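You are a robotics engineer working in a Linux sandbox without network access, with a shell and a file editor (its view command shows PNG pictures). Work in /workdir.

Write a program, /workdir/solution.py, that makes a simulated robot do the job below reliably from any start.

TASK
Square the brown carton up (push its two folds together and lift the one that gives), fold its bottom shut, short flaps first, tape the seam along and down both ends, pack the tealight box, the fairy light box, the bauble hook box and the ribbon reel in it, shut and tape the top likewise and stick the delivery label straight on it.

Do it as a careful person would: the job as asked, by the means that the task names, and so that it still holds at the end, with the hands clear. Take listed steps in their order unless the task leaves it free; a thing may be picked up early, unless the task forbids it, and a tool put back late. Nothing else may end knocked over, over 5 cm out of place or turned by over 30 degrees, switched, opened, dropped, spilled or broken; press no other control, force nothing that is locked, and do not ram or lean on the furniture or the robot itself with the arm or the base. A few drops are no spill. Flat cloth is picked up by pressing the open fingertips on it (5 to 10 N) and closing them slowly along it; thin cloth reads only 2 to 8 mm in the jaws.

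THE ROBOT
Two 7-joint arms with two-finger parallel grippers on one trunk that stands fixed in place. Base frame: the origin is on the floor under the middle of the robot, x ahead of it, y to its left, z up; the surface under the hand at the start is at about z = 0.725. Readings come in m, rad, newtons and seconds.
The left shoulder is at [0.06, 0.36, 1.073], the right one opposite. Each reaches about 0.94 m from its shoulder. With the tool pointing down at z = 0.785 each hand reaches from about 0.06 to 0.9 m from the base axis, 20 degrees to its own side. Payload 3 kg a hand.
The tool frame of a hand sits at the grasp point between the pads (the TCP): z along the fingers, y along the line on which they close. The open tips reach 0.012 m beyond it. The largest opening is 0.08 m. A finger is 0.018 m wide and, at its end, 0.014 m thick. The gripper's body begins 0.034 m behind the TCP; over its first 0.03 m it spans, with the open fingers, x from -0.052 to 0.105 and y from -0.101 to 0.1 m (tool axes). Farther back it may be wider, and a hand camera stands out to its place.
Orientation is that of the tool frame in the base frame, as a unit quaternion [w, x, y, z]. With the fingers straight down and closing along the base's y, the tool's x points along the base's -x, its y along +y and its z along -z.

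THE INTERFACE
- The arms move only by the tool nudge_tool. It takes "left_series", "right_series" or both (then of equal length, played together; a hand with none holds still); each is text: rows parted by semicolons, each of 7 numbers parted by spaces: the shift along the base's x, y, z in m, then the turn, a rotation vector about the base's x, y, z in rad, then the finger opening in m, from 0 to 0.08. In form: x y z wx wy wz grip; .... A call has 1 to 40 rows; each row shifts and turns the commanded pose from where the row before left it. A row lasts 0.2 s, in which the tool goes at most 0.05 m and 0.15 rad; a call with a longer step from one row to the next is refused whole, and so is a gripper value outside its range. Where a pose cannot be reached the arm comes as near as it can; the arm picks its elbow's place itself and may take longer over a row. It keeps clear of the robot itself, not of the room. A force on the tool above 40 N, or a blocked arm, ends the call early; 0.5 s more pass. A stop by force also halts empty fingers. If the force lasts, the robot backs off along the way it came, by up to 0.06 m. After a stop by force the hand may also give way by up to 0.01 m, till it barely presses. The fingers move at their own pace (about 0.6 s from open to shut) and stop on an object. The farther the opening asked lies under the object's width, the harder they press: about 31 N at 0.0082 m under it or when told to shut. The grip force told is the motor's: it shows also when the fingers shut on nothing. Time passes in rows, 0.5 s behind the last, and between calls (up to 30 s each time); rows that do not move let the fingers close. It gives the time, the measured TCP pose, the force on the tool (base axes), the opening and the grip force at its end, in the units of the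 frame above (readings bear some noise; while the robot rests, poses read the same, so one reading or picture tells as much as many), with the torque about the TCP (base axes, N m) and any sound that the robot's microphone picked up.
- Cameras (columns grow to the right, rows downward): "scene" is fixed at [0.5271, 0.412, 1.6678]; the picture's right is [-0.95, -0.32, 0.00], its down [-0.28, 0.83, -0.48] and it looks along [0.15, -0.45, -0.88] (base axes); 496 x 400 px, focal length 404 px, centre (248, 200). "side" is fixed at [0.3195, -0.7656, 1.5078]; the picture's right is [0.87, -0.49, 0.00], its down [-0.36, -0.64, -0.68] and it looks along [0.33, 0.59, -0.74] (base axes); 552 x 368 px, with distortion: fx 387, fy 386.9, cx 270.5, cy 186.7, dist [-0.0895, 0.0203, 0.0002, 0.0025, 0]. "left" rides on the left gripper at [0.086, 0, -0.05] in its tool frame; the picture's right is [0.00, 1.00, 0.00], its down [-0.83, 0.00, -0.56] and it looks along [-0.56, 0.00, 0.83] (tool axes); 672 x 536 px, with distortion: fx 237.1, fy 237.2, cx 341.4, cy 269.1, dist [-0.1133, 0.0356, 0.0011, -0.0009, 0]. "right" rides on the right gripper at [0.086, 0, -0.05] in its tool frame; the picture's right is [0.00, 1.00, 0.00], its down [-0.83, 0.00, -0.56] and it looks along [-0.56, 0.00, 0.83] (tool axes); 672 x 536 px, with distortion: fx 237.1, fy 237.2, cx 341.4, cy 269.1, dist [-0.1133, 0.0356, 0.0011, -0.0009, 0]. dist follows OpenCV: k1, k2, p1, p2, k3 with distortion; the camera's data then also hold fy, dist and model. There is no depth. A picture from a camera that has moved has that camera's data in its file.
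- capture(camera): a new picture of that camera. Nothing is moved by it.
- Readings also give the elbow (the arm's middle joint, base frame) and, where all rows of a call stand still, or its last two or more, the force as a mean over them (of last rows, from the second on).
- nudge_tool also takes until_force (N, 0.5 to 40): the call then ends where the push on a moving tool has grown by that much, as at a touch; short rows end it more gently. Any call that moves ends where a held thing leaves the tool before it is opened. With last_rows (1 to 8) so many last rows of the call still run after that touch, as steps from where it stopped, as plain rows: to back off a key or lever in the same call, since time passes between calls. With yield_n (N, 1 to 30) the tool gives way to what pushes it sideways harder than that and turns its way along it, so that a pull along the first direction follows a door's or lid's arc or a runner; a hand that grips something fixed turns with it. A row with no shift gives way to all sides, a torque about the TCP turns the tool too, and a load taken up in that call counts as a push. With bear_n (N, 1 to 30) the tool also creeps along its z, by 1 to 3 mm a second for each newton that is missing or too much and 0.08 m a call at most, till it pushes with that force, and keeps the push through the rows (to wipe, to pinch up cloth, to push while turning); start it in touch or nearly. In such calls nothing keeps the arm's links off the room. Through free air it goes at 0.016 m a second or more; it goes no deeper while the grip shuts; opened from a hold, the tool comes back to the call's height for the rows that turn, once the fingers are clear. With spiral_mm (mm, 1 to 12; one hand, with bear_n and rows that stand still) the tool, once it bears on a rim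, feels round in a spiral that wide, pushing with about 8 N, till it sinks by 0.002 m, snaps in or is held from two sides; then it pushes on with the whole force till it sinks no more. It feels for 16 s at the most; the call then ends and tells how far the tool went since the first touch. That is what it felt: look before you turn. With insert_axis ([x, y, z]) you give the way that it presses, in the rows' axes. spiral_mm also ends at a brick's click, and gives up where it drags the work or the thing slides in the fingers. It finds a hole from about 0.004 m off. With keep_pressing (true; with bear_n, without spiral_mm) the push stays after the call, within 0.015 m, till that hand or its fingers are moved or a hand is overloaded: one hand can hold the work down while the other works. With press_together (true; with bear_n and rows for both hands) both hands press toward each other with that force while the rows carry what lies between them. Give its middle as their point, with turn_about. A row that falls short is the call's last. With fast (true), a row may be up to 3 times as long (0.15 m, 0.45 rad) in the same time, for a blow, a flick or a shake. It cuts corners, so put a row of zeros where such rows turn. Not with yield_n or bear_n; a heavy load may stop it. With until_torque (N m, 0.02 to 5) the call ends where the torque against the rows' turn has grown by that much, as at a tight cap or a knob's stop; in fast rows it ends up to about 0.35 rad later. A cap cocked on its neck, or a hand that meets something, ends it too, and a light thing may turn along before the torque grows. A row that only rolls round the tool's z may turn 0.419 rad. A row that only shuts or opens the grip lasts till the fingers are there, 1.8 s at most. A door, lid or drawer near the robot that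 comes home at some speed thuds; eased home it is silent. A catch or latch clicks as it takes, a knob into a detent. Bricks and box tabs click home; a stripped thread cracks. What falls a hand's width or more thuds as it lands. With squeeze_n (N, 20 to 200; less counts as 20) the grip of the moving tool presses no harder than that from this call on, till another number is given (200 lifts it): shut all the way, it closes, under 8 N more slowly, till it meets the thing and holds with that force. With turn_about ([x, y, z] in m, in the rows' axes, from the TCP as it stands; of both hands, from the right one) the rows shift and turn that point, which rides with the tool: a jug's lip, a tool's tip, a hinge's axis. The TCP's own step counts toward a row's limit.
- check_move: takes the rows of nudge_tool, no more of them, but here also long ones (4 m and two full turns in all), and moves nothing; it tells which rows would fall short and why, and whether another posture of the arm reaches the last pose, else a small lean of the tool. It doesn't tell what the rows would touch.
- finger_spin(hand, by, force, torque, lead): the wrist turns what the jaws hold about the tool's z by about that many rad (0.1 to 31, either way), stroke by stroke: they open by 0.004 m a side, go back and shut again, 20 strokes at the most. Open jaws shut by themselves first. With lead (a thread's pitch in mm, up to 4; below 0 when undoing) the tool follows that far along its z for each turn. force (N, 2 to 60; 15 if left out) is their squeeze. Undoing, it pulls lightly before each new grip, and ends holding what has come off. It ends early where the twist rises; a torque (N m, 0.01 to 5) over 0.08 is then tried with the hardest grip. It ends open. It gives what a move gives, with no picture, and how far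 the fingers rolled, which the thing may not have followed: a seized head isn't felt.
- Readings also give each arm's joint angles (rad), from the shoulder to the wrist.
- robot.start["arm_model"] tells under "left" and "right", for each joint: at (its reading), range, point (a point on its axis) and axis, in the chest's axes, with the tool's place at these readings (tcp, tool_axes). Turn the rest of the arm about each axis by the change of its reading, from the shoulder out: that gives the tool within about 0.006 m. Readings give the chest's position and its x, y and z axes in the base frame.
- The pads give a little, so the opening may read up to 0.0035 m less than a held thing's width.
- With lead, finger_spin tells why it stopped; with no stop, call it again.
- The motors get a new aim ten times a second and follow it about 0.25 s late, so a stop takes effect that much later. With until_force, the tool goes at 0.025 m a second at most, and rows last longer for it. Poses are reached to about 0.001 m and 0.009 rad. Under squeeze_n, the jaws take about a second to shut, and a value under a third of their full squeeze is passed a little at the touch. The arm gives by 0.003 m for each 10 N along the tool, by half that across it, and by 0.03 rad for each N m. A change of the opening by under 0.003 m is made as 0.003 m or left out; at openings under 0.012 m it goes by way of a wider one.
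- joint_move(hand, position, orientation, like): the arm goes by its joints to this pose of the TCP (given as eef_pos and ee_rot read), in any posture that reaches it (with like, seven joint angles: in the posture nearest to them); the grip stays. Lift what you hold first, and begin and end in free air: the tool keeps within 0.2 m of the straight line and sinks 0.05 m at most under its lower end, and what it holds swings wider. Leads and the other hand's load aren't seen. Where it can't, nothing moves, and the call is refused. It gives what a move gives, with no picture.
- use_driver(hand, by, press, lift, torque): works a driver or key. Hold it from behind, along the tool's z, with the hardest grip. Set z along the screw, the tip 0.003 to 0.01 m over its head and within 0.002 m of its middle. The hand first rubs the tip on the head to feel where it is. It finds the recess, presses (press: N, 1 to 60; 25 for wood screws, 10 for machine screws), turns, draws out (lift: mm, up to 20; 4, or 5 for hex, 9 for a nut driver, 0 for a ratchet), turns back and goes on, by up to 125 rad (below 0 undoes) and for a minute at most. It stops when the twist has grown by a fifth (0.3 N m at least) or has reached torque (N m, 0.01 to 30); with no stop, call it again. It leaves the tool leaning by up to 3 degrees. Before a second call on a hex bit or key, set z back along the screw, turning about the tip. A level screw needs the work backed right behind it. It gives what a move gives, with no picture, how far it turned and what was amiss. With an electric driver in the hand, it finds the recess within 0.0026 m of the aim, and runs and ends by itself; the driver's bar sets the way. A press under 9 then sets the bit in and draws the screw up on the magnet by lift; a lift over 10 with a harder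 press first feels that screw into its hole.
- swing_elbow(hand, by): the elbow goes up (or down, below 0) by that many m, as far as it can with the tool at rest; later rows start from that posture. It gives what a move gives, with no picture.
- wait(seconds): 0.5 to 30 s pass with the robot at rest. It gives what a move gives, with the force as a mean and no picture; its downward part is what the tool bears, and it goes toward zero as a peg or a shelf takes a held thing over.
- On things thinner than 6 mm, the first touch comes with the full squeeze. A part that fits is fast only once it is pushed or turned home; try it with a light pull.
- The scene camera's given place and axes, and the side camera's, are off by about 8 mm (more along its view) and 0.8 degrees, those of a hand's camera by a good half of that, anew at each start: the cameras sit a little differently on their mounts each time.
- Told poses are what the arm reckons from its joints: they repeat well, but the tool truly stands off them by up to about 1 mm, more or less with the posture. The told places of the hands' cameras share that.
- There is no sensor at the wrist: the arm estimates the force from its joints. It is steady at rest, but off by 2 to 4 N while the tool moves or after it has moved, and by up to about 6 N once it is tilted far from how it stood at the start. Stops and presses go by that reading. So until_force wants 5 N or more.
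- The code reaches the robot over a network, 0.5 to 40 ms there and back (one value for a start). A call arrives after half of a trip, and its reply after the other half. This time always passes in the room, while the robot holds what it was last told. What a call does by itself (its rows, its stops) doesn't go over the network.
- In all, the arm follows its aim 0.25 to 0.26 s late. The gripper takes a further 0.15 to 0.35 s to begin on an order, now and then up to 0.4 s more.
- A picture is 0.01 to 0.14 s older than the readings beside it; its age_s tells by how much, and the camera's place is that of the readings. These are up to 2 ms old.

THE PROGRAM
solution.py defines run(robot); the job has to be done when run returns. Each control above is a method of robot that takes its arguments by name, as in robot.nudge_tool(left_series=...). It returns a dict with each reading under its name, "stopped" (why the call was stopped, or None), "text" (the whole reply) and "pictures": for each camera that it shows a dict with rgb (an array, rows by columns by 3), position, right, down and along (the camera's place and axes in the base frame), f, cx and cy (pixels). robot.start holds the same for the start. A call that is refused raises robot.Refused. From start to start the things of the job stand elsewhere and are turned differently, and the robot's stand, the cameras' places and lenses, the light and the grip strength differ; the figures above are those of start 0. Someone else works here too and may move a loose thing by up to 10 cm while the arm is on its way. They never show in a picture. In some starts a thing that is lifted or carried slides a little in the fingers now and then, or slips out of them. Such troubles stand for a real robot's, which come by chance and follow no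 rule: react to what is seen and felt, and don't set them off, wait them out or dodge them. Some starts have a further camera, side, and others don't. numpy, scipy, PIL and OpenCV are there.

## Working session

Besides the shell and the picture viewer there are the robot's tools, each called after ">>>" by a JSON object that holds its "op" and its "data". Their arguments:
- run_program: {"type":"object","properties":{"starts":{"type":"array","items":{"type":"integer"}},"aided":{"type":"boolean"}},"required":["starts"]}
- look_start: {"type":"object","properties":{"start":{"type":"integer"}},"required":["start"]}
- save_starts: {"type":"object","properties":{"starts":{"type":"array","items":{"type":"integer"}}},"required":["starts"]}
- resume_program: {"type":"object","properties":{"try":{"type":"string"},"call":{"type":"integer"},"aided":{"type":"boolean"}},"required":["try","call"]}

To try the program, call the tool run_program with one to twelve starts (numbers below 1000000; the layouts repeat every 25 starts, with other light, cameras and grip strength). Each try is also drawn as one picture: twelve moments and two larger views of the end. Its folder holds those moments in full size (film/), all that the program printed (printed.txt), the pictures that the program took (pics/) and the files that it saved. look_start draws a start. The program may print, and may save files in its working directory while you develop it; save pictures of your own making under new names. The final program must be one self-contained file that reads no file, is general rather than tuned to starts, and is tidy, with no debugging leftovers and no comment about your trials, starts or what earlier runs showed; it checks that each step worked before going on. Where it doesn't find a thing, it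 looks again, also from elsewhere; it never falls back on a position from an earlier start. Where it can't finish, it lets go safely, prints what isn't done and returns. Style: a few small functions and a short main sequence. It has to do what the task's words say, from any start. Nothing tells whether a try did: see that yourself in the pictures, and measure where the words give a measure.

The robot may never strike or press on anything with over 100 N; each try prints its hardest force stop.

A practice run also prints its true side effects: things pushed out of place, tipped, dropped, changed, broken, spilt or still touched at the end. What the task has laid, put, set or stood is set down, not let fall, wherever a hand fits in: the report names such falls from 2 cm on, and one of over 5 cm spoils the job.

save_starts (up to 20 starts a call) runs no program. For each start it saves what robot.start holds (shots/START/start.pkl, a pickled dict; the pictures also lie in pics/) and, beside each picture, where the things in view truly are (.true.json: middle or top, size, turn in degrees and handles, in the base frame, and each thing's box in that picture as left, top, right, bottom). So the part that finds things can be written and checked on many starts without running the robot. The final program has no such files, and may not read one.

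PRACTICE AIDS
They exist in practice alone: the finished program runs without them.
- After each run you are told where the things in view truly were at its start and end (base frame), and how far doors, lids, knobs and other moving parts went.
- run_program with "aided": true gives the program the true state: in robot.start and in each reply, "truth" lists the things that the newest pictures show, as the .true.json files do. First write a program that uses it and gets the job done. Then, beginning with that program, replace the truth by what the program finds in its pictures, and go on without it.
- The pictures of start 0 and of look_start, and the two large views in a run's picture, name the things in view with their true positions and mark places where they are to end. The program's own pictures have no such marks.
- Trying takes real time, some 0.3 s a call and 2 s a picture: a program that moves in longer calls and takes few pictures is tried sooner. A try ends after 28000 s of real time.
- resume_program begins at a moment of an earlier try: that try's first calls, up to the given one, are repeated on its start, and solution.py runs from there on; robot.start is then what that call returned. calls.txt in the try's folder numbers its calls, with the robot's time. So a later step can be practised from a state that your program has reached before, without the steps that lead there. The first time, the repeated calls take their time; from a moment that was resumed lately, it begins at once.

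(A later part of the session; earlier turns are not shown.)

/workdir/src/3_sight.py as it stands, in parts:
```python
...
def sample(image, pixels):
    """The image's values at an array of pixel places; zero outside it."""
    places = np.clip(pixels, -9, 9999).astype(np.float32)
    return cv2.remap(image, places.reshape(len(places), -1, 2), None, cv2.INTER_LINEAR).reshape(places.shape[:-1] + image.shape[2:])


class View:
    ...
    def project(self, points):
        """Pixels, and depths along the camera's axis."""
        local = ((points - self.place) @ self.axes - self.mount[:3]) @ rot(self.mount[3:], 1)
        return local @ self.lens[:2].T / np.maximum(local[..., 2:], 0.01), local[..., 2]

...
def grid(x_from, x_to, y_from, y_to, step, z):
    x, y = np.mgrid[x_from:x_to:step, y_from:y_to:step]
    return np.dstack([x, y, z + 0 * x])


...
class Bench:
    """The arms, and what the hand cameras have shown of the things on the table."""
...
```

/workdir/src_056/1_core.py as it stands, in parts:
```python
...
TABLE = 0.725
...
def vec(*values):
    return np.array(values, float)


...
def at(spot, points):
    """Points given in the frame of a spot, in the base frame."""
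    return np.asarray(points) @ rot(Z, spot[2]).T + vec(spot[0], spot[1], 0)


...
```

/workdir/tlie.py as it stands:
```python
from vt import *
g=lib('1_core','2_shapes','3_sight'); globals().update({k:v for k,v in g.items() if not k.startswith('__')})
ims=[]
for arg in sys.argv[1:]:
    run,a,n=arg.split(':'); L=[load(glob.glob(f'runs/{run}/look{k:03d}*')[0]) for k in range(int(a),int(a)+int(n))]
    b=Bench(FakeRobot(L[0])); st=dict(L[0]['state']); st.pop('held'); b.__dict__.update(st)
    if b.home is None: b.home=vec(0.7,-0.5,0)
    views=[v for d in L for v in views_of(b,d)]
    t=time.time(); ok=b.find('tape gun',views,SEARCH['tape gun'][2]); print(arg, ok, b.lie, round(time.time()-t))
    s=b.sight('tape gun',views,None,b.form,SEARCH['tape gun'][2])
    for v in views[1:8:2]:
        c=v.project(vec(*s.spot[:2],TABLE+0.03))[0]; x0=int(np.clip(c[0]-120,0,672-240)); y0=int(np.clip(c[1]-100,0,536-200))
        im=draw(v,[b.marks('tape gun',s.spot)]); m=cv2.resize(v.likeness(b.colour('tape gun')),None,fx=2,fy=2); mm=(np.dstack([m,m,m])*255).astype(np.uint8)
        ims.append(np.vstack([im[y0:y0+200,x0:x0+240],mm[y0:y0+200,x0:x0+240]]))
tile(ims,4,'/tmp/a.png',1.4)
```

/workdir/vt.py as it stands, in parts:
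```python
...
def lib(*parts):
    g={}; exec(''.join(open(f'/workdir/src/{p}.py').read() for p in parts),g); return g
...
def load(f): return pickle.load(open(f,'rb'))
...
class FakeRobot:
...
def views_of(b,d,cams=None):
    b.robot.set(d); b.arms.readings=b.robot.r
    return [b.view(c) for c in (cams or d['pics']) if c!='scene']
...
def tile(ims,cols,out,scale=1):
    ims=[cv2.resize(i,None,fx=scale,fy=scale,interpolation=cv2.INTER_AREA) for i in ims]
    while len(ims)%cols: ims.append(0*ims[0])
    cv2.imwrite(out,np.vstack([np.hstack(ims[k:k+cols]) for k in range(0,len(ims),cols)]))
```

```bash
cd /workdir && ls runs | tr '\n' ' '; du -sh runs; df -h . | tail -1; nproc; cat vt.py dry.py
```

```text
003_start0 004_start3 005_start3 006_start18 007_start18 008_start18 009_start18 010_start18 011_start18 012_start18 013_start18 014_start18 015_start3 016_start3 017_start3 018_start3 019_start3 020_start18 021_start18 022_start18 023_start18 024_start18 025_start18 026_start18 027_start18 028_start18 029_start18 030_start18 031_start18 032_start18 033_start18 034_start18 035_start18 036_start18 037_start18 038_start18 039_start18 040_start18 041_start18 042_start18 043_start18 044_start18 045_start18 046_start18 047_start18 047_start5 047_start7 048_start0 048_start1 048_start18 048_start3 048_start5 048_start7 049_start0 049_start1 049_start18 049_start3 049_start5 049_start7 050_start10 050_start12 050_start13 050_start17 050_start19 050_start2 050_start21 050_start22 050_start23 050_start4 050_start6 050_start8 051_start2 052_start19 053_start2 054_start2 055_start101 055_start109 055_start111 055_start114 056_start103 056_start105 056_start107 056_start115 056_start116 056_start120 056_start124 056_start126 056_start134 056_start139 057_start107 058_start107 059_start107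 060_start10 060_start22 060_start6 060_start9 061_start127 061_start128 061_start129 061_start130 061_start131 061_start132 061_start133 061_start135 061_start136 061_start137 061_start138 061_start140 8.1G	runs
/dev/vda        252G  9.9G   72G  13% /
2
"""vision test helpers"""
import pickle,glob,numpy as np,cv2,sys,time
np.set_printoptions(suppress=True,linewidth=200,precision=4)
def lib(*parts):
    g={}; exec(''.join(open(f'/workdir/src/{p}.py').read() for p in parts),g); return g
def looks(run,tag='*'): return sorted(glob.glob(f'/workdir/runs/{run}/look*_{tag}.pkl'))
def load(f): return pickle.load(open(f,'rb'))
RUNS=[d.split('/')[-1] for d in sorted(glob.glob('/workdir/runs/0[45]*')) if len(glob.glob(d+'/look*survey.pkl'))>=4]
def true_spot(name,T,stance=None):
    """exact-ish spot from truth (None if not listed)"""
    if name!='carton':
        t=T.get({'tape gun':'red tape gun','label':'delivery label'}.get(name,name))
        if not t: return None
        s=np.array([*t['centre'][:2],t['yaw']+(90 if name=='label' else 0)]); a=np.radians(s[2])
        if name=='tape gun': s[:2]+=(.0344*np.cos(a)-.0084*np.sin(a),.0344*np.sin(a)+.0084*np.cos(a))
        return s
    b,f=T.get('brown carton back wall'),T.get('brown carton')
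    if stance is None:
        if not b: return None
        yaw=f['yaw']+90 if f else np.degrees(np.arctan2(-b['axis'][1],-b['axis'][0])); a=np.radians(yaw)
        return np.array([b['centre'][0]-.075*np.sin(a),b['centre'][1]+.075*np.cos(a),yaw])
    if not(b and f): return None
    c=(np.array(f['centre'])+b['centre'])/2; d=np.array(f['centre'])-b['centre']
    yaw=(np.degrees(np.arctan2(d[1],d[0]))+45)%90-45
    if stance in(1,3): yaw=(f['yaw']+45)%90-45
    return np.array([c[0],c[1],yaw])
class FakeRobot:
    def __init__(s,d): s.set(d); s.start=s.r
    def set(s,d):
        s.d=d; s.r=dict(d.get('readings') or {})
    def capture(s,camera): return {'pictures':{camera:s.d['pics'][camera]}}
def views_of(b,d,cams=None):
    b.robot.set(d); b.arms.readings=b.robot.r
    return [b.view(c) for c in (cams or d['pics']) if c!='scene']
def draw(view,shapes,col=(0,255,0),im=None,free=True):
    if im is None:
        im=np.ascontiguousarray(view.rgb[...,::-1].clip(0,255).astype(np.uint8))
        if free:
            m=cv2.resize(view.free,None,fx=2,fy=2,interpolation=cv2.INTER_NEAREST)==0; im[m]=im[m]//2+np.array([60,0,60],np.uint8)
    for shape in shapes:
        for p in view.outline(shape)[2]: cv2.circle(im,tuple((p*8).round().astype(int)),8,col,-1,cv2.LINE_AA,3)
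    return im
def tile(ims,cols,out,scale=1):
    ims=[cv2.resize(i,None,fx=scale,fy=scale,interpolation=cv2.INTER_AREA) for i in ims]
    while len(ims)%cols: ims.append(0*ims[0])
    cv2.imwrite(out,np.vstack([np.hstack(ims[k:k+cols]) for k in range(0,len(ims),cols)]))
"""dry.py start... : plays solution.py kinematically with the true start layout"""
import sys, json, glob, pickle, os, numpy as np, importlib.util, traceback
from kin import *
sp=importlib.util.spec_from_file_location('sol','/workdir/solution.py'); m=importlib.util.module_from_spec(sp); sp.loader.exec_module(m)
m.off=lambda a:0
def segd(a,b,c,d):
    t=np.linspace(0,1,7)[:,None]; P=a+t*(b-a); Q=c+t*(d-c)
    return np.linalg.norm(P[:,None]-Q[None],axis=2).min()
HP=None
def hand_pts():
    global HP
    if HP is None: HP=m.cloud([m.block(*zip(lo,hi)) for lo,hi in m.HAND],0.02)
    return HP
def where():
    return '/'.join(f'{f.name}:{f.lineno}' for f in traceback.extract_stack() if f.filename.endswith('solution.py') and f.name not in('move','shift','stage','run','grip','travel','attempt'))
GUNPTS=m.cloud(m.gun_shape(0),0.008); LEAF=[.88,-.36]
class Fake:
    class Refused(Exception): pass
    def __init__(s,n):
        S=pickle.load(open(f'/workdir/shots/{n}/start.pkl','rb'))
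        s.q={h:np.array(S[h+'_joint angles']) for h in ARM}; s.cmd={h:ARM[h].fk(s.q[h]) for h in ARM}; s.g={h:0.08 for h in ARM}; s.n=0; s.t=0; s.start=s.read(); s.bench=None; s.width=None
    def read(s,text=''):
        o={'stopped':None,'text':text,'truth':[], 'time':round(s.t)}
        for h in ARM:
            p,R=s.cmd[h]; x,y,z,w=Rot.from_matrix(R).as_quat()
            o.update({h+'_eef_pos':list(p),h+'_ee_rot':[w,x,y,z],h+'_ft_force':[0,8*m.SIDE[h],0],h+'_moment':[0,0,0],h+'_width':s.g[h],h+'_finger_force':0,h+'_joint angles':list(s.q[h])})
        return o
    def rows(s,k): return {h:[np.array(r.split(),float) for r in k[h+'_series'].split(';')] for h in ARM if h+'_series' in k}
    def nudge_tool(s,**k):
        s.n+=1; rows=s.rows(k); worst={}; near=(9,); low=(9,); hit=(9,); gh=(9,)
        n=len(next(iter(rows.values()))); s.t+=n*.2+.5
        assert n<=40
        b=s.bench; others={nm:m.at(sp,m.cloud(b.shape(nm),0.02)) for nm,sp in b.spot.items() if nm!='carton' and nm not in [x for x,_ in b.arms.held.values()]} if b else {}
        for i in range(n):
            for h in rows:
                v=rows[h][i]; assert np.linalg.norm(v[:3])<=.05 and np.linalg.norm(v[3:6])<=.15,(v,where())
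                p,R=s.cmd[h]; p=p+v[:3]*(0.55 if 'drag_gun' in where() and 'until_force' in k else 0.4 if 'until_force' in k else 1); R=Rot.from_rotvec(v[3:6]).as_matrix()@R; s.cmd[h]=(p,R); s.g[h]=v[6]
                s.q[h],e=ARM[h].ik(p,R,s.q[h])
                if e>worst.get(h,(0.001,))[0]: worst[h]=(e,p.round(3),s.q[h].round(2))
            if b and b.arms.held.get('right',('',))[0]=='tape gun' and 'right' in rows and 'lay_gun' not in where():
                g=b.arms.held['right'][1]; p,R=s.cmd['right']; G=(GUNPTS-g.p)@g.R@R.T+p; H=hand_pts()@R.T+p; top=m.rim(b)+.002
                C=[((-.1135,-.0785,0),(.1135,.0785,top))]; F=[((-.04,-.05,0),(.07,.05,.8))]
                far=np.linalg.norm((p+R@m.NOSE-m.at(b.spot['carton'],0*X))[:2])>0.16 or abs(m.seen_from(b.spot['carton'],p+R@m.NOSE)[1])>.005
                A=np.r_[G,H]; lf=A[A[:,1]>LEAF[1]]
                c=[(G[:,2].min()-.725 if p[2]>.79 else 9,'table'),(H[:,2].min()-.725,'handtable'),(m.gap(m.seen_from(b.spot['carton'],G),C) if far else 9,'carton'),(m.gap(m.seen_from(b.spot['carton'],H),C),'handcarton'),
                   (m.gap(m.seen_from(b.spot['label'],A),F),'feeder'),(((LEAF[0]-lf[:,0])*.92+(lf[:,2]-.725)*.38).min() if len(lf) else 9,'leaflet'),(m.gap((G-s.cmd['left'][0])@s.cmd['left'][1],m.HAND),'left')]
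                gh=min(gh,min((round(float(d),3),nm,i,n) for d,nm in c))
            if i%3==0 or i==n-1:
                J={h:ARM[h].fk(s.q[h],True)[2] for h in ARM}
                W={h:hand_pts()@s.cmd[h][1].T+s.cmd[h][0] for h in ARM}
                d=m.gap((W['left']-s.cmd['right'][0])@s.cmd['right'][1],m.HAND)
                L={h:[J[h][3],J[h][5],J[h][6],s.cmd[h][0]-0.13*s.cmd[h][1][:,2]] for h in ARM}
                d2=min(segd(a,b_,c,e_) for a,b_ in zip(L['left'],L['left'][1:]) for c,e_ in zip(L['right'],L['right'][1:]))-0.13
                near=min(near,tuple(round(float(v),3) for v in (min(d,d2),d,d2)))
                for h in rows:
                    low=min(low,(round(W[h][:,2].min()-.725,3),h))
                    for nm,P in others.items(): hit=min(hit,(round(m.gap((P-s.cmd[h][0])@s.cmd[h][1],m.HAND),3),h,nm))
        if gh[0]<0.012 and gh[:3]!=(0.002,'left',2): print('!! gun',gh,where())
        for h,w in worst.items(): print(f'!! {where()} {h} short {w[0]:.3f} at',*w[1:])
        if near[0]<0.03: print('!! arms near',near,where())
        if low[0]<0.012: print('!! low',low,where())
        if hit[0]<0.008 and not(hit[2]=='tape gun' and ('take_gun' in where() or 'put_gun' in where() or 'lay_gun' in where())): print('!! hit',hit,where())
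        o=s.read()
        if 'until_force' in k and 'drag_gun' in where(): o['stopped']='as much as was asked'
        return o
    def check_move(s,**k):
        for h,rows in s.rows(k).items():
            p,R=s.cmd[h]; way=[]
            for v in rows: p=p+v[:3]; R=Rot.from_rotvec(v[3:6]).as_matrix()@R; way.append((p,R))
            q,w=follow(h,way,s.q[h].copy(),False)
            if w>0.001: return {'text':'short'}
        return {'text':'every row is in reach'}
    def joint_move(s,hand,position,orientation,like):
        s.cmd[hand]=(np.array(position),Rot.from_quat(orientation[1:]+orientation[:1]).as_matrix()); s.q[hand],e=ARM[hand].ik(*s.cmd[hand],np.array(like,float)); return s.read()
    def wait(s,seconds): s.t+=seconds; return s.read()
def layout(n):
    T={}
    for f in glob.glob(f'/workdir/shots/{n}/pics/*.true.json'):
        for t in json.load(open(f))['things']: T[t['name']]=t
    return T
GUNS={2:{'centre':[.86,-.48],'yaw':0},8:{'centre':[.83,-.5],'yaw':0},14:{'centre':[.85,-.45],'yaw':0},19:{'centre':[.87,-.49],'yaw':5},23:{'centre':[.81,-.45],'yaw':8},1:{'centre':[.758,-.41],'yaw':9},7:{'centre':[.769,-.429],'yaw':-4},18:{'centre':[.725,-.483],'yaw':5}}
os.makedirs('/tmp/fk',exist_ok=True); os.chdir('/tmp/fk')
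W=[0]
class FV:
    def shows_tape(s,p,a): return np.ones(len(p),bool)
def go(n,quiet):
    f=Fake(n); T=layout(n); V=m.vec
    def survey(b):
        f.bench=b
        c=T['brown carton']; yaw=c['yaw']+90
        b.spot['carton']=V(*(np.array(c['centre'])+m.rot(Z,yaw)@V(0,-.075,0))[:2],yaw)
        for nm in m.GOODS: b.spot[nm]=V(*T[nm]['centre'][:2],T[nm]['yaw'])
        g=T.get('red tape gun',{'centre':[.74,max(-.48,c['centre'][1]-.39)],'yaw':5}); g=GUNS.get(n%25,g); b.spot['tape gun']=V(*g['centre'][:2],g['yaw']); b.spot['tape gun'][:2]=m.at(b.spot['tape gun'],V(.0344,.0084,0))[:2]
        GJ=json.load(open('/workdir/guns.json')); b.spot['tape gun']=V(*GJ.get(str(n%25),b.spot['tape gun']))
        b.home=b.spot['tape gun']; LEAF[:]=(.88,-.33) if n%25 in(2,8) else (.93,-.4) if n%25 in (21,) else (.94,-.36)
        l=T['delivery label']; b.spot['label']=V(*l['centre'][:2],l['yaw']+90)
    def look(b,name,*h,**k): return b.spot[name]
    m.survey=survey; m.JOB[0]=('survey',survey); m.Bench.look=look; m.Bench.stays=lambda *a:True; m.Bench.view=lambda *a:FV()
    m.Bench.sight=lambda b,name,views,spot,form,area=None,raised=0: m.Sighting(2 if area else 0,spot,form)
    m.TRIES=1
    m.Arms.width=lambda a,h: 0.022 if a.held.get(h,('',))[0]=='tape gun' else W[0]
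    pk=m.pick0=getattr(m,'pick0',m.pick)
    def pick(b,name,g):
        W[0]=g.width; pk(b,name,g)
    m.pick=pick
    m.print=(lambda *a,**k: print(*a) if str(a[0]).startswith(('   bring','Trouble','Not','   slope','   roll'*(not quiet) or 'zz')) else None)
    if os.environ.get('TAPE'):
        def prep(b,st): b.stance=st; b.spot['carton']=m.WORK+V(*map(float,os.environ['TAPE'].split())); b.form=V(0,89,89,50,50); [b.spot.pop(k,0) for k in m.GOODS]; m.inspect_carton(b)
        m.JOB=[m.JOB[0],('p',prep,2),('t',m.tape),('p',prep,4),('t',m.tape)]
    try: m.run(f)
    except m.Trouble as e: print('TROUBLE',e)
    print('start',n,'done',f.n,'calls',round(f.t),'s')
if __name__=='__main__':
    for n in sys.argv[1:]: go(int(n),len(sys.argv)>2)
```

```bash
cd /workdir && for s in 127 128 131 132 135 136 137 138 140; do echo "## $s"; grep -n -E "DROP|poke|dragged|tipped|laid|hanging|Trouble|FAILED|RECOV" runs/061_start$s/log.txt | cut -c1-170; ls runs/061_start$s | grep look | tail -40 | sed 's/look//; s/.pkl//' | awk -F_ '{t=$2"_"$3; if(t!=p){printf "%s:%s ", $1, t}; p=t} END{print ""}'; done
```

```text
## 127
70:DROP 0 18 23 False 1 [  0.87374001  -0.40618422 164.54311096] 289.4
72:   poke 1 [  0.873  -0.409 163.913] [ -7. -24.   0. 164.]
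73:   dragged [  0.66        -0.36       164.54311096] [ 1.4 -1.2  2.1]
94:Trouble: the tape gun is not found
116:Trouble: the tape gun is not found
118:FAILED
031:inspect_carton 032:take_gun 034:drops_survey 042:reach_for 043:right_gun 057:drops_survey 
## 128
76:DROP 0 14 24 False 1 [  1.05277098  -0.35322503 -28.94940926] 299.3
77:Trouble: the tape gun is out of reach
93:Trouble: the tape gun is out of reach
95:FAILED
013:make_room 014:pick_approach 015:pick_stays 016:fetch_goods 017:open_up 019:inspect_carton 021:roll_over 023:inspect_carton 025:sweep_approach 029:inspect_carton 031:fold_long 033:inspect_carton 035:take_gun 037:drops_survey 
## 131
79:DROP 0 7 24 False 0 [ 0.72461337 -0.34521939 -5.57474154] 331.2
86:RECOVERED 354.1
103:DROP 1 7 24 False 0 [  0.75042299  -0.40028549 -36.59840899] 390.0
110:RECOVERED 416.0
135:DROP 2 15 24 True 0 [  0.78877421  -0.1613623  -37.03012852] 473.6
136:Trouble: the tape gun is out of reach
152:Trouble: the tape gun is out of reach
154:FAILED
048:take_gun 050:tidy_gun 051:take_gun 053:drops_survey 061:take_gun 063:tidy_gun 064:take_gun 066:drops_survey 
## 132
62:DROP 0 22 23 False 0 [   0.89264505   -0.08791974 -169.69644438] 266.1
63:Trouble: the tape gun is out of reach
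76:Trouble: the tape gun is out of reach
78:FAILED
007:survey_ 009:slide_flat 010:make_room 011:open_up 013:inspect_carton 015:roll_over 017:inspect_carton 019:sweep_approach 023:inspect_carton 025:fold_long 027:inspect_carton 029:take_gun 031:drops_survey 
## 135
21:Trouble: stopped in row 8 (left hand): the held thing left the tool; the commanded pose is now the measured one
89:DROP 0 13 24 True 1 [ 0.78707751 -0.20403686 -6.14524412] 339.2
91:   poke 1 [ 0.786 -0.201 -5.472] [-10.   1.   0.  85.]
92:Trouble: stopped in row 18 (right hand): the force on the tool passed its limit at 40 N (the readings are from after the stop); the commanded pose is now the measured 
109:Trouble: the tape gun is not where it was
111:FAILED
022:pick_stays 023:fetch_goods 024:open_up 026:inspect_carton 028:roll_over 030:inspect_carton 032:sweep_approach 036:inspect_carton 038:fold_long 040:inspect_carton 042:take_gun 044:drops_survey 052:reach_for 053:drops_survey 061:reach_for 
## 136
68:DROP 0 3 24 False 0 [ 0.75107608 -0.40555817 -8.01069273] 287.0
75:RECOVERED 312.7
92:DROP 1 8 24 True 0 [  0.75463522  -0.33562693 -30.38425839] 353.8
94:   poke 0 [  0.755  -0.335 -30.634] [  5.   9.  -0. 149.]
95:   dragged [  0.72        -0.39       -30.38425839] [2.4 3.1 5.7]
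108:   poke 0 [  0.722  -0.389 -32.622] [  5.   8.  -0. 147.]
109:   dragged [  0.69        -0.39       -32.34365372] [ 4.3 -0.4  6.6]
124:   hanging 0.0218 [ 1.4 -0.6 -5. ] [-0.29, 0.32, 0.17]
125:   laid 0.0218 [ 0.9 -1.7  3. ] [-0.13, -0.39, 0.09] 
140:Trouble: stopped in row 2 (right hand): the held thing left the tool; the commanded pose is now the measured one
159:RECOVERED 600.1
183:DROP 2 14 24 False 2 [  0.7028206  -0.2006466 112.7074474] 656.4
184:Trouble: the tape gun is out of reach
200:Trouble: the tape gun is out of reach
202:FAILED
080:right_gun 083:take_gun 085:drops_survey 093:take_gun 095:tidy_gun 096:take_gun 098:drops_survey 
## 137
71:DROP 0 5 25 True 0 [  0.7516541   -0.34737218 -95.33028144] 281.3
73:   poke 0 [  0.751  -0.348 -95.363] [10. -1.  0. 85.]
74:   dragged [  0.72        -0.48       -95.33028144] [-0.6  2.2  5.3]
87:   poke 0 [ 0.722 -0.478  3.54 ] [ -1.  10.   0. 184.]
88:   dragged [ 0.75      -0.33       3.5294304] [-3.8 -2.2  6.3]
106:RECOVERED 412.1
126:DROP 1 11 25 False 2 [ 0.76106    -0.34065276 92.12910913] 451.8
128:   poke 2 [ 0.76  -0.342 92.659] [ 9. -5.  0. 63.]
129:   dragged [ 0.72       -0.33       92.12910913] [-0.2 -1.1 13.2]
145:   poke 2 [ 0.75  -0.34  94.944] [ 9. -4.  0. 65.]
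146:   dragged [ 0.69       -0.33       94.33014275] [-3.  -1.8  9.3]
167:Trouble: the tape gun is not found
189:Trouble: the tape gun is not found
191:FAILED
071:drops_survey 073:reach_for 074:right_gun 082:reach_for 083:right_gun 097:drops_survey 
## 138
35:Trouble: the ribbon reel has been moved
96:DROP 0 4 24 True 0 [  0.79180064  -0.39512539 -16.06027165] 374.1
103:RECOVERED 397.0
120:DROP 1 11 24 True 0 [ 0.67104462 -0.36323154 10.22868728] 437.6
122:   poke 0 [ 0.669 -0.363 10.328] [ -2.  10.   0. 190.]
123:   dragged [ 0.75       -0.39       10.22868728] [-3.8  0.2  5.7]
141:RECOVERED 520.9
157:DROP 2 22 24 False 0 [   0.86634141   -0.03019373 -104.74288037] 560.3
158:Trouble: the tape gun is out of reach
171:Trouble: the tape gun is out of reach
173:FAILED
061:take_gun 063:drops_survey 071:reach_for 072:right_gun 080:take_gun 082:tidy_gun 083:take_gun 085:drops_survey 
## 140
70:DROP 0 17 23 True 2 [   0.74907648   -0.24817276 -170.12281127] 290.5
72:   poke 2 [   0.748   -0.248 -169.302] [ 19.  16.  -0. 131.]
73:   dragged [   0.66         -0.48       -170.12281127] [ 0.2  0.7 -0.7]
94:Trouble: the tape gun is not found
116:Trouble: the tape gun is not found
118:FAILED
031:inspect_carton 032:take_gun 034:drops_survey 042:reach_for 043:right_gun 057:drops_survey 
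```

```bash
cd /workdir && python3 tlie.py 061_start127:43:8 061_start137:83:8 061_start140:43:8 | grep -v "^   sight tape gun 8 0 " | cut -c1-150
```

```text
   sight tape gun 8 0.28 [  0.8165  -0.365  -71.5155] 
   sight tape gun 8 0.36 [   0.6996   -0.3446 -176.885 ] 
   sight tape gun 8 0.33 [   0.7111   -0.3693 -177.7353] 
   sight tape gun 8 0.32 [  0.6809  -0.3063 -98.4816] 
   sight tape gun 8 0.36 [   0.6996   -0.3446 -176.885 ] 
061_start127:43:8 False 1 4
   sight tape gun 8 0.36 [   0.6996   -0.3446 -176.885 ] 
   sight tape gun 8 0.36 [   0.6863   -0.4472 -106.9154] 
   sight tape gun 8 0.24 [  0.6889  -0.4648 -88.492 ] 
   sight tape gun 8 0.3 [  0.6569  -0.3438 105.6083] 
   sight tape gun 8 0.33 [  0.6641  -0.3455 103.8944] 
   sight tape gun 8 0.36 [   0.6863   -0.4472 -106.9154] 
061_start137:83:8 False 0 4
   sight tape gun 8 0.36 [   0.6863   -0.4472 -106.9154] 
   sight tape gun 8 0.31 [  0.8454  -0.3947 150.5633] 
   sight tape gun 8 0.24 [  0.7461  -0.3193 -67.3588] 
   sight tape gun 8 0.29 [  0.7328  -0.3205 152.6125] 
   sight tape gun 8 0.26 [ 0.7982 -0.3996 -6.3951] 
   sight tape gun 8 0.31 [  0.8454  -0.3947 150.5633] 
061_start140:43:8 False 0 4
   sight tape gun 8 0.31 [  0.8454  -0.3947 150.5633] 
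```

View /tmp/a.png

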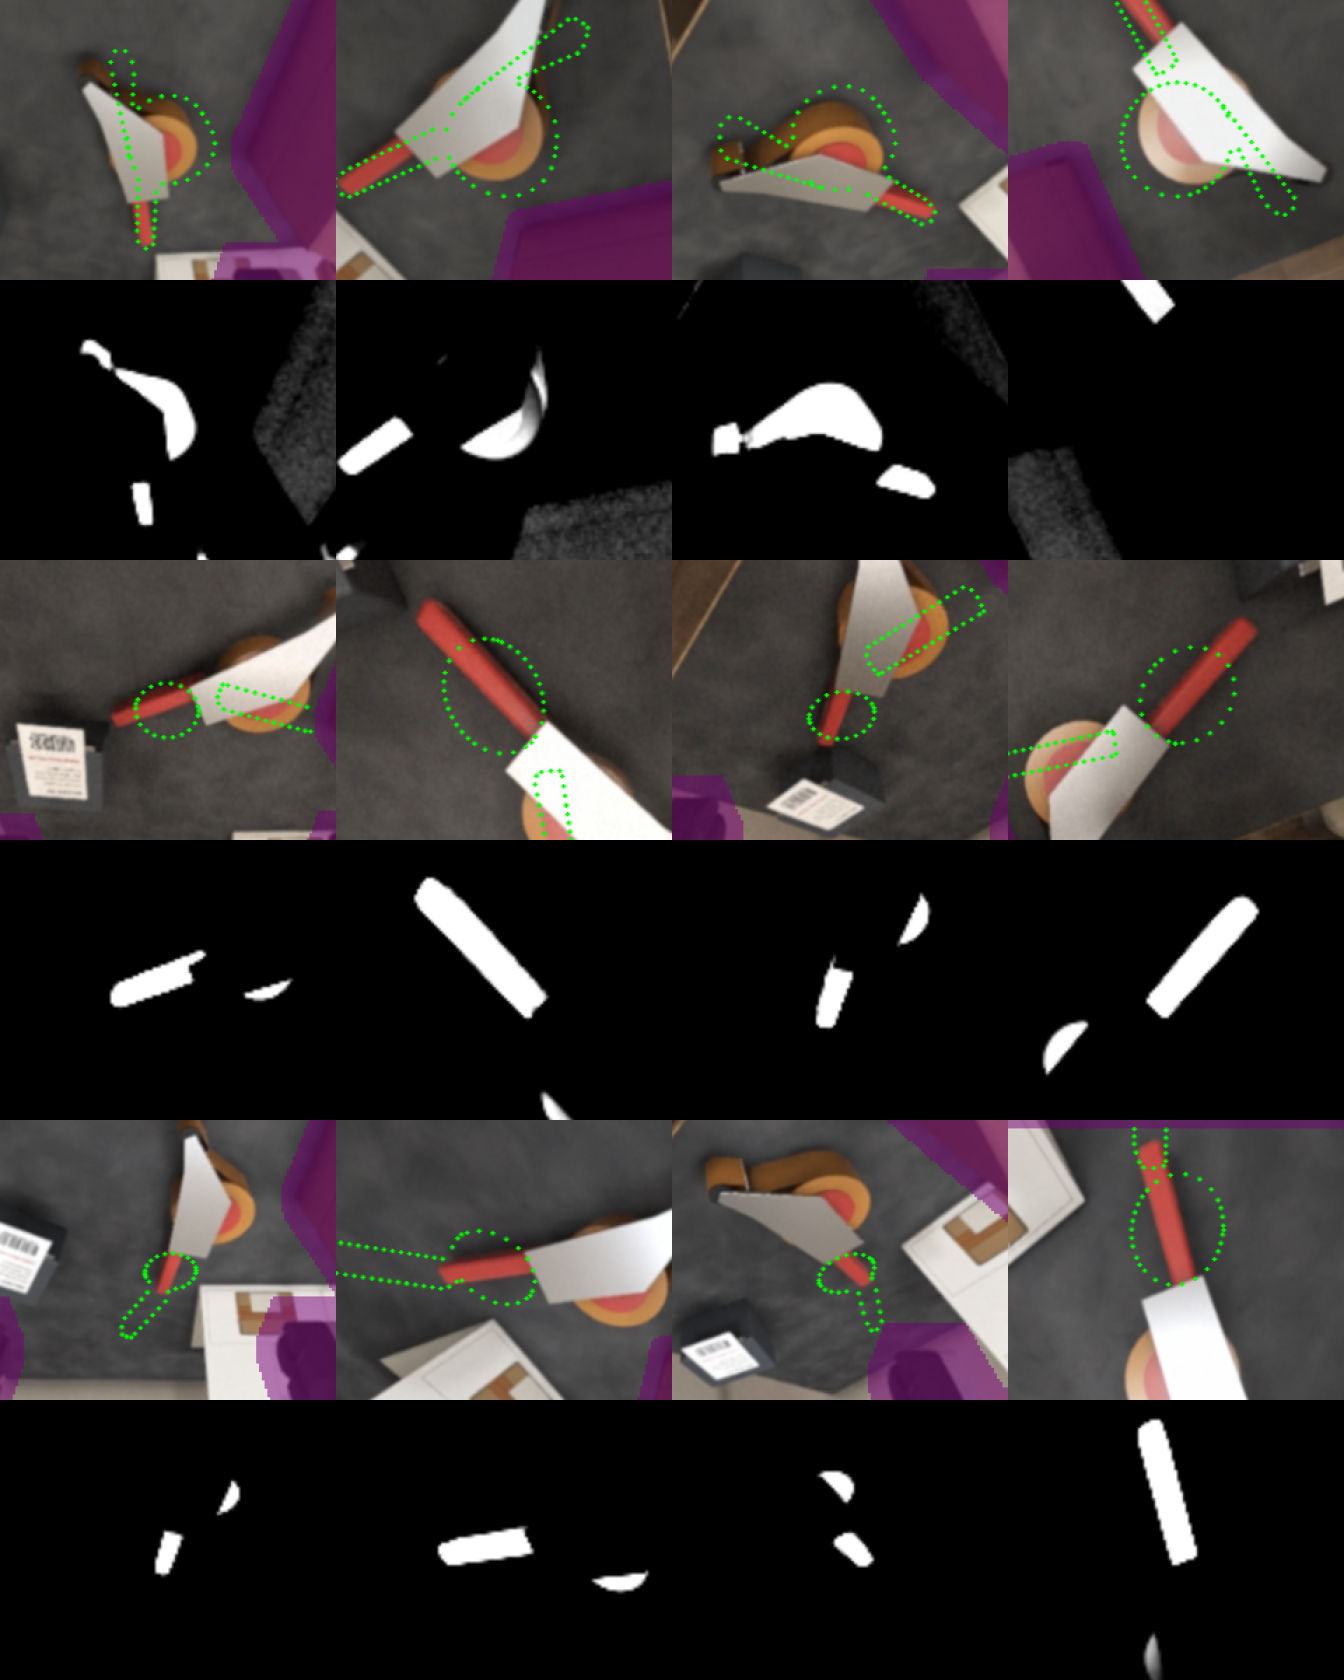

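```bash
cd /workdir && cat > tpl.py <<'E'
from vt import *
g=lib('1_core','2_shapes','3_sight'); globals().update({k:v for k,v in g.items() if not k.startswith('__')})
def get(arg):
    run,a,n=arg.split(':'); L=[load(glob.glob(f'runs/{run}/look{k:03d}*')[0]) for k in range(int(a),int(a)+int(n))]
    b=Bench(FakeRobot(L[0])); st=dict(L[0]['state']); st.pop('held'); b.__dict__.update(st)
    return b,[v for d in L for v in views_of(b,d)]
def ortho(v,c,z,half=0.22,res=0.001):
    P=grid(-half,half,-half,half,res,z); P=at(c,P); px,d=v.project(P)
    im=sample(v.rgb,px)[...,::-1].clip(0,255).astype(np.uint8); return np.ascontiguousarray(im.transpose(1,0,2)[::-1])
if __name__=='__main__':
    ims=[]
    for arg,c in (('061_start127:43:8',(0.72,-0.35,165)),('061_start137:83:8',(0.68,-0.33,100)),('061_start140:43:8',(0.73,-0.36,165))):
        b,V=get(arg)
        for v in V[1::2]:
            im=ortho(v,vec(*c),TABLE+0.056)
            for k in range(20,440,50): cv2.line(im,(k,0),(k,439),(0,255,0) if k==220 else (90,120,90),1); cv2.line(im,(0,k),(439,k),(0,255,0) if k==220 else (90,120,90),1)
            ims.append(im)
    tile(ims,4,'/tmp/a.png',1)
E
python3 tpl.py
```

```text
(no output)
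```

View /tmp/a.png

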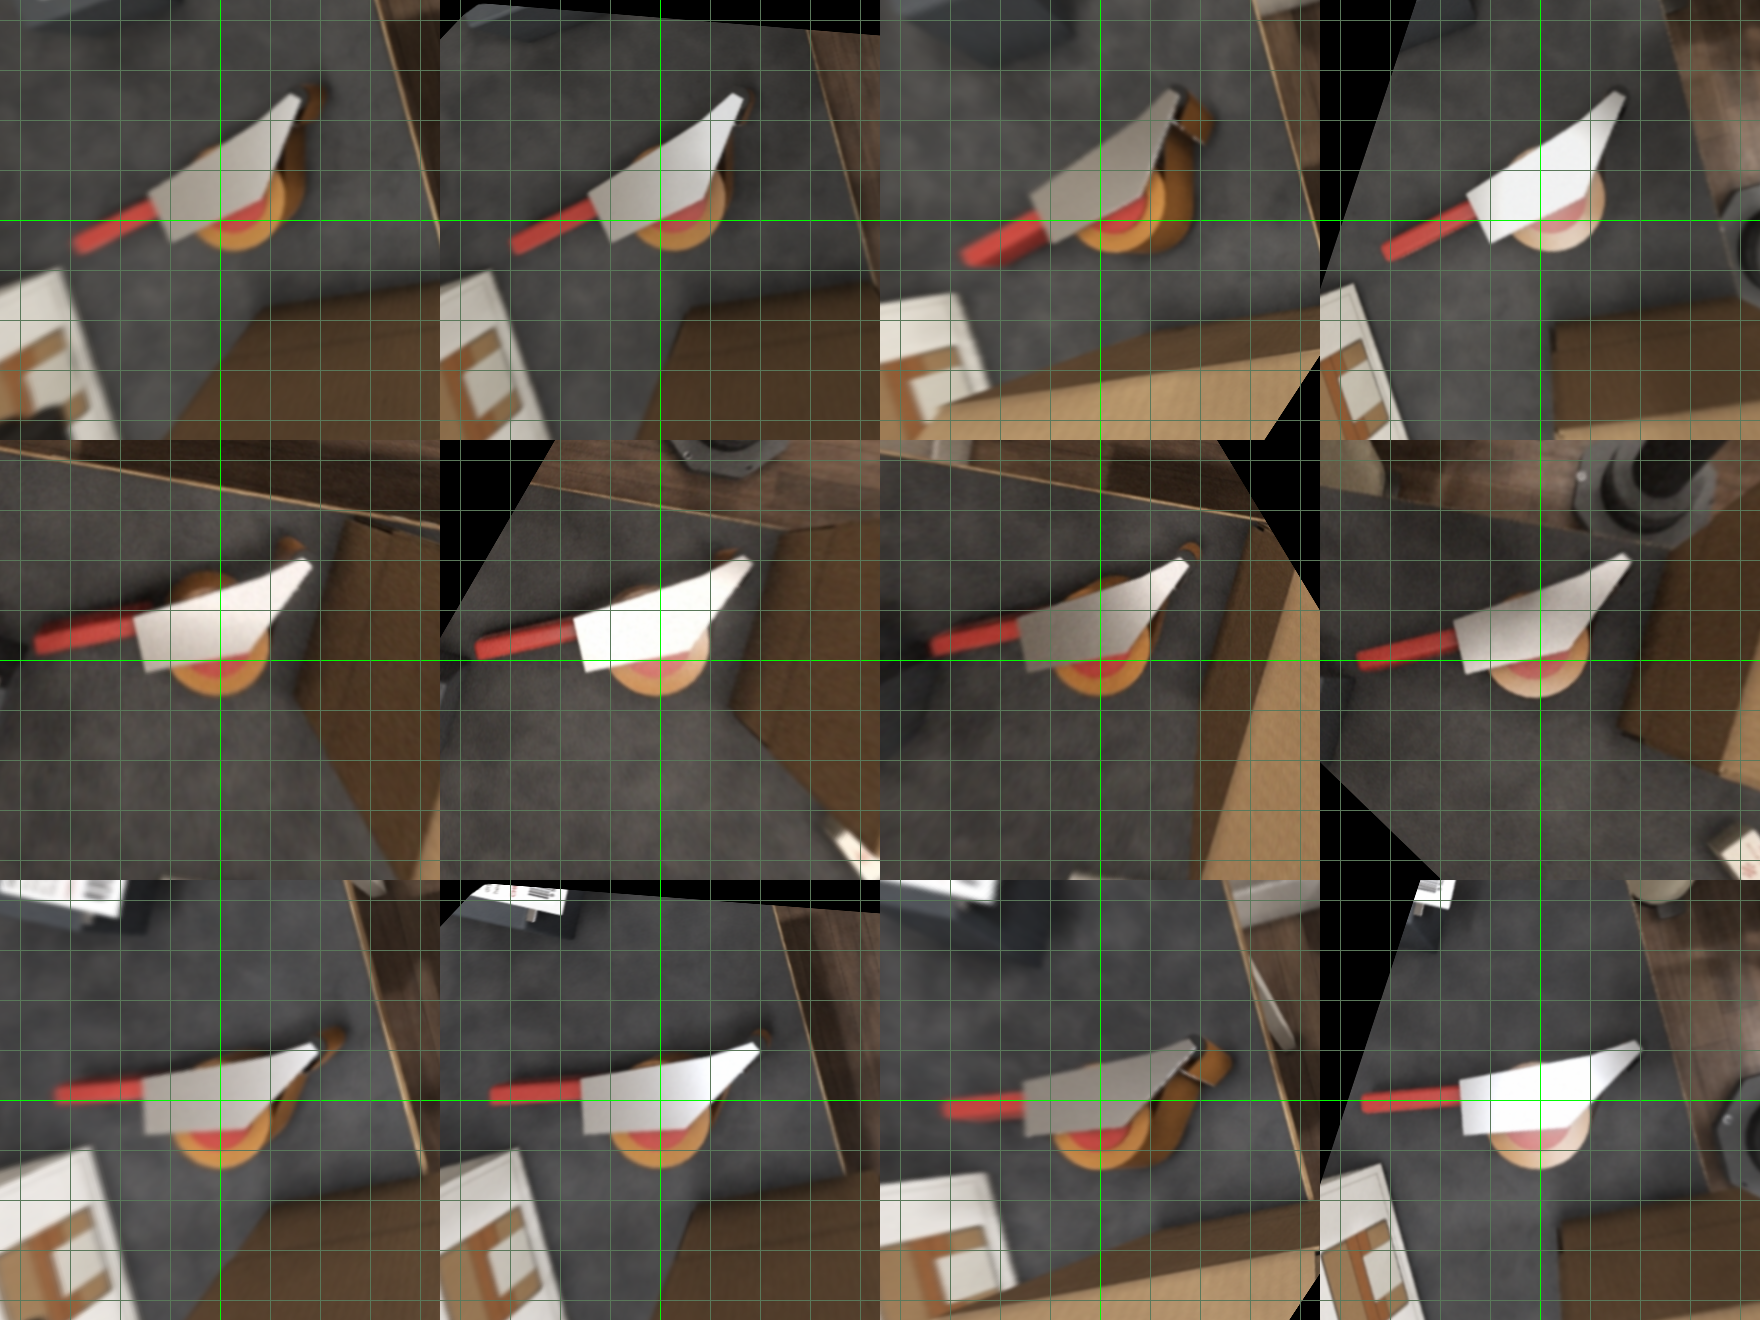

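```bash
cd /workdir && for d in runs/050_* runs/055_* runs/056_*; do f=$d/log.txt; [ -f $f ] || f=$d/printed.txt; echo "${d#runs/} slips=$(grep -c 'left the tool' $f) $(grep -E '^   in ' $f | sed -E 's/.*\] //' | awk '{printf "%.1f/%.1f ", $1*1000, $2*1000}')"; done; grep -h -E "roll " runs/056_start126/log.txt | cut -c1-150; ls runs/056_start126 | grep -v look
```

```text
050_start10 slips=0 0.0/0.0 0.0/0.0 0.0/0.0 
050_start12 slips=1 
050_start13 slips=1 
050_start17 slips=0 0.0/0.0 0.0/0.0 0.0/0.0 0.0/0.0 
050_start19 slips=0 0.0/0.0 0.0/0.0 0.0/0.0 0.0/0.0 
050_start2 slips=0 0.0/0.0 0.0/0.0 0.0/0.0 0.0/0.0 
050_start21 slips=0 0.0/0.0 0.0/0.0 0.0/0.0 0.0/0.0 
050_start22 slips=0 0.0/0.0 0.0/0.0 0.0/0.0 0.0/0.0 
050_start23 slips=1 
050_start4 slips=1 0.0/0.0 
050_start6 slips=0 0.0/0.0 0.0/0.0 0.0/0.0 0.0/0.0 
050_start8 slips=0 0.0/0.0 0.0/0.0 0.0/0.0 0.0/0.0 
055_start101 slips=0 
055_start109 slips=0 
055_start111 slips=0 0.0/41.2 0.0/48.8 0.0/43.6 0.0/54.8 
055_start114 slips=0 
056_start103 slips=2 0.0/41.3 0.0/48.8 0.0/43.6 0.0/54.8 
056_start105 slips=0 
056_start107 slips=0 0.0/41.1 0.0/49.0 0.0/43.7 0.0/54.7 
056_start115 slips=0 0.0/41.0 0.0/48.8 0.0/43.7 0.0/54.8 
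056_start116 slips=0 0.0/41.3 0.0/48.8 0.0/43.7 0.0/55.0 
056_start120 slips=0 0.0/41.1 0.0/48.8 0.0/43.7 0.0/54.7 
056_start124 slips=2 
056_start126 slips=0 0.0/40.9 0.0/48.8 0.0/43.6 0.0/54.8 
056_start134 slips=1 
056_start139 slips=0 0.0/41.2 0.0/49.0 0.0/44.0 0.0/54.9 
   roll [ 0.11  0.   10.  ] [ 4.1 -3.5 -2.6] -1.15 0.0228 heard: rip, rip
   roll [ 0.074  0.008 -4.   ] [ 1.7 -1.8 16.6] -0.05 0.0218 heard: rip, rip, rip
   roll [-0.106  0.008 -6.   ] [ 4.4 -2.7 21. ] -0.2 0.0218 heard: rip, rip, rip, rip
   roll [ -0.126   0.001 -62.   ] [-2.1 -0.9 -0.1] 0.36 0.0218 heard: rip
   roll [ -0.112  -0.033 -62.   ] [-4.1 -2.  -0.9] 0.86 0.0238 heard: rip
   roll [ -0.122  -0.044 -30.   ] [-3.  -0.5  2.5] 0.1 0.0234 
   roll [ -0.164  -0.044 -30.   ] [ 0.2 -1.3 -0.5] -0.01 0.0234 
   roll [ -0.174   0.02  -20.   ] [ 0.8 -0.5 -1.4] -0.02 0.0228 
   roll [ 0.11  0.   10.  ] [ 3.9 -1.6  0. ] -1.09 0.0228 heard: rip, rip
   roll [ 0.074  0.008 -4.   ] [ 3.5 -2.  14.7] -0.13 0.0218 heard: rip, rip
   roll [-0.106  0.008 -6.   ] [ 4.7 -2.5 21.6] -0.38 0.0218 heard: rip, rip, rip, rip
   roll [ -0.126   0.001 -62.   ] [ 1.1 -2.   0.4] 0.24 0.0221 
   roll [ -0.112  -0.033 -62.   ] [-4.2 -1.   3. ] 0.96 0.0234 heard: rip, rip
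   roll [ -0.122  -0.044 -30.   ] [-1.1 -2.6  0.4] 0.27 0.0234 heard: snap, rip, snap
   roll [ -0.164  -0.044 -30.   ] [ 0.9 -2.  -1. ] -0.12 0.0234 
   roll [ -0.174   0.02  -20.   ] [ 0.2 -0.8 -0.2] -0.18 0.0224 
calls.txt
film
film.png
log.txt
pics
printed.txt
solution.py
stage00.pkl
stage01.pkl
stage02.pkl
stage03.pkl
stage04.pkl
stage05.pkl
stage06.pkl
stage07.pkl
stage08.pkl
stage09.pkl
stage10.pkl
stage11.pkl
stage12.pkl
stage13.pkl
```

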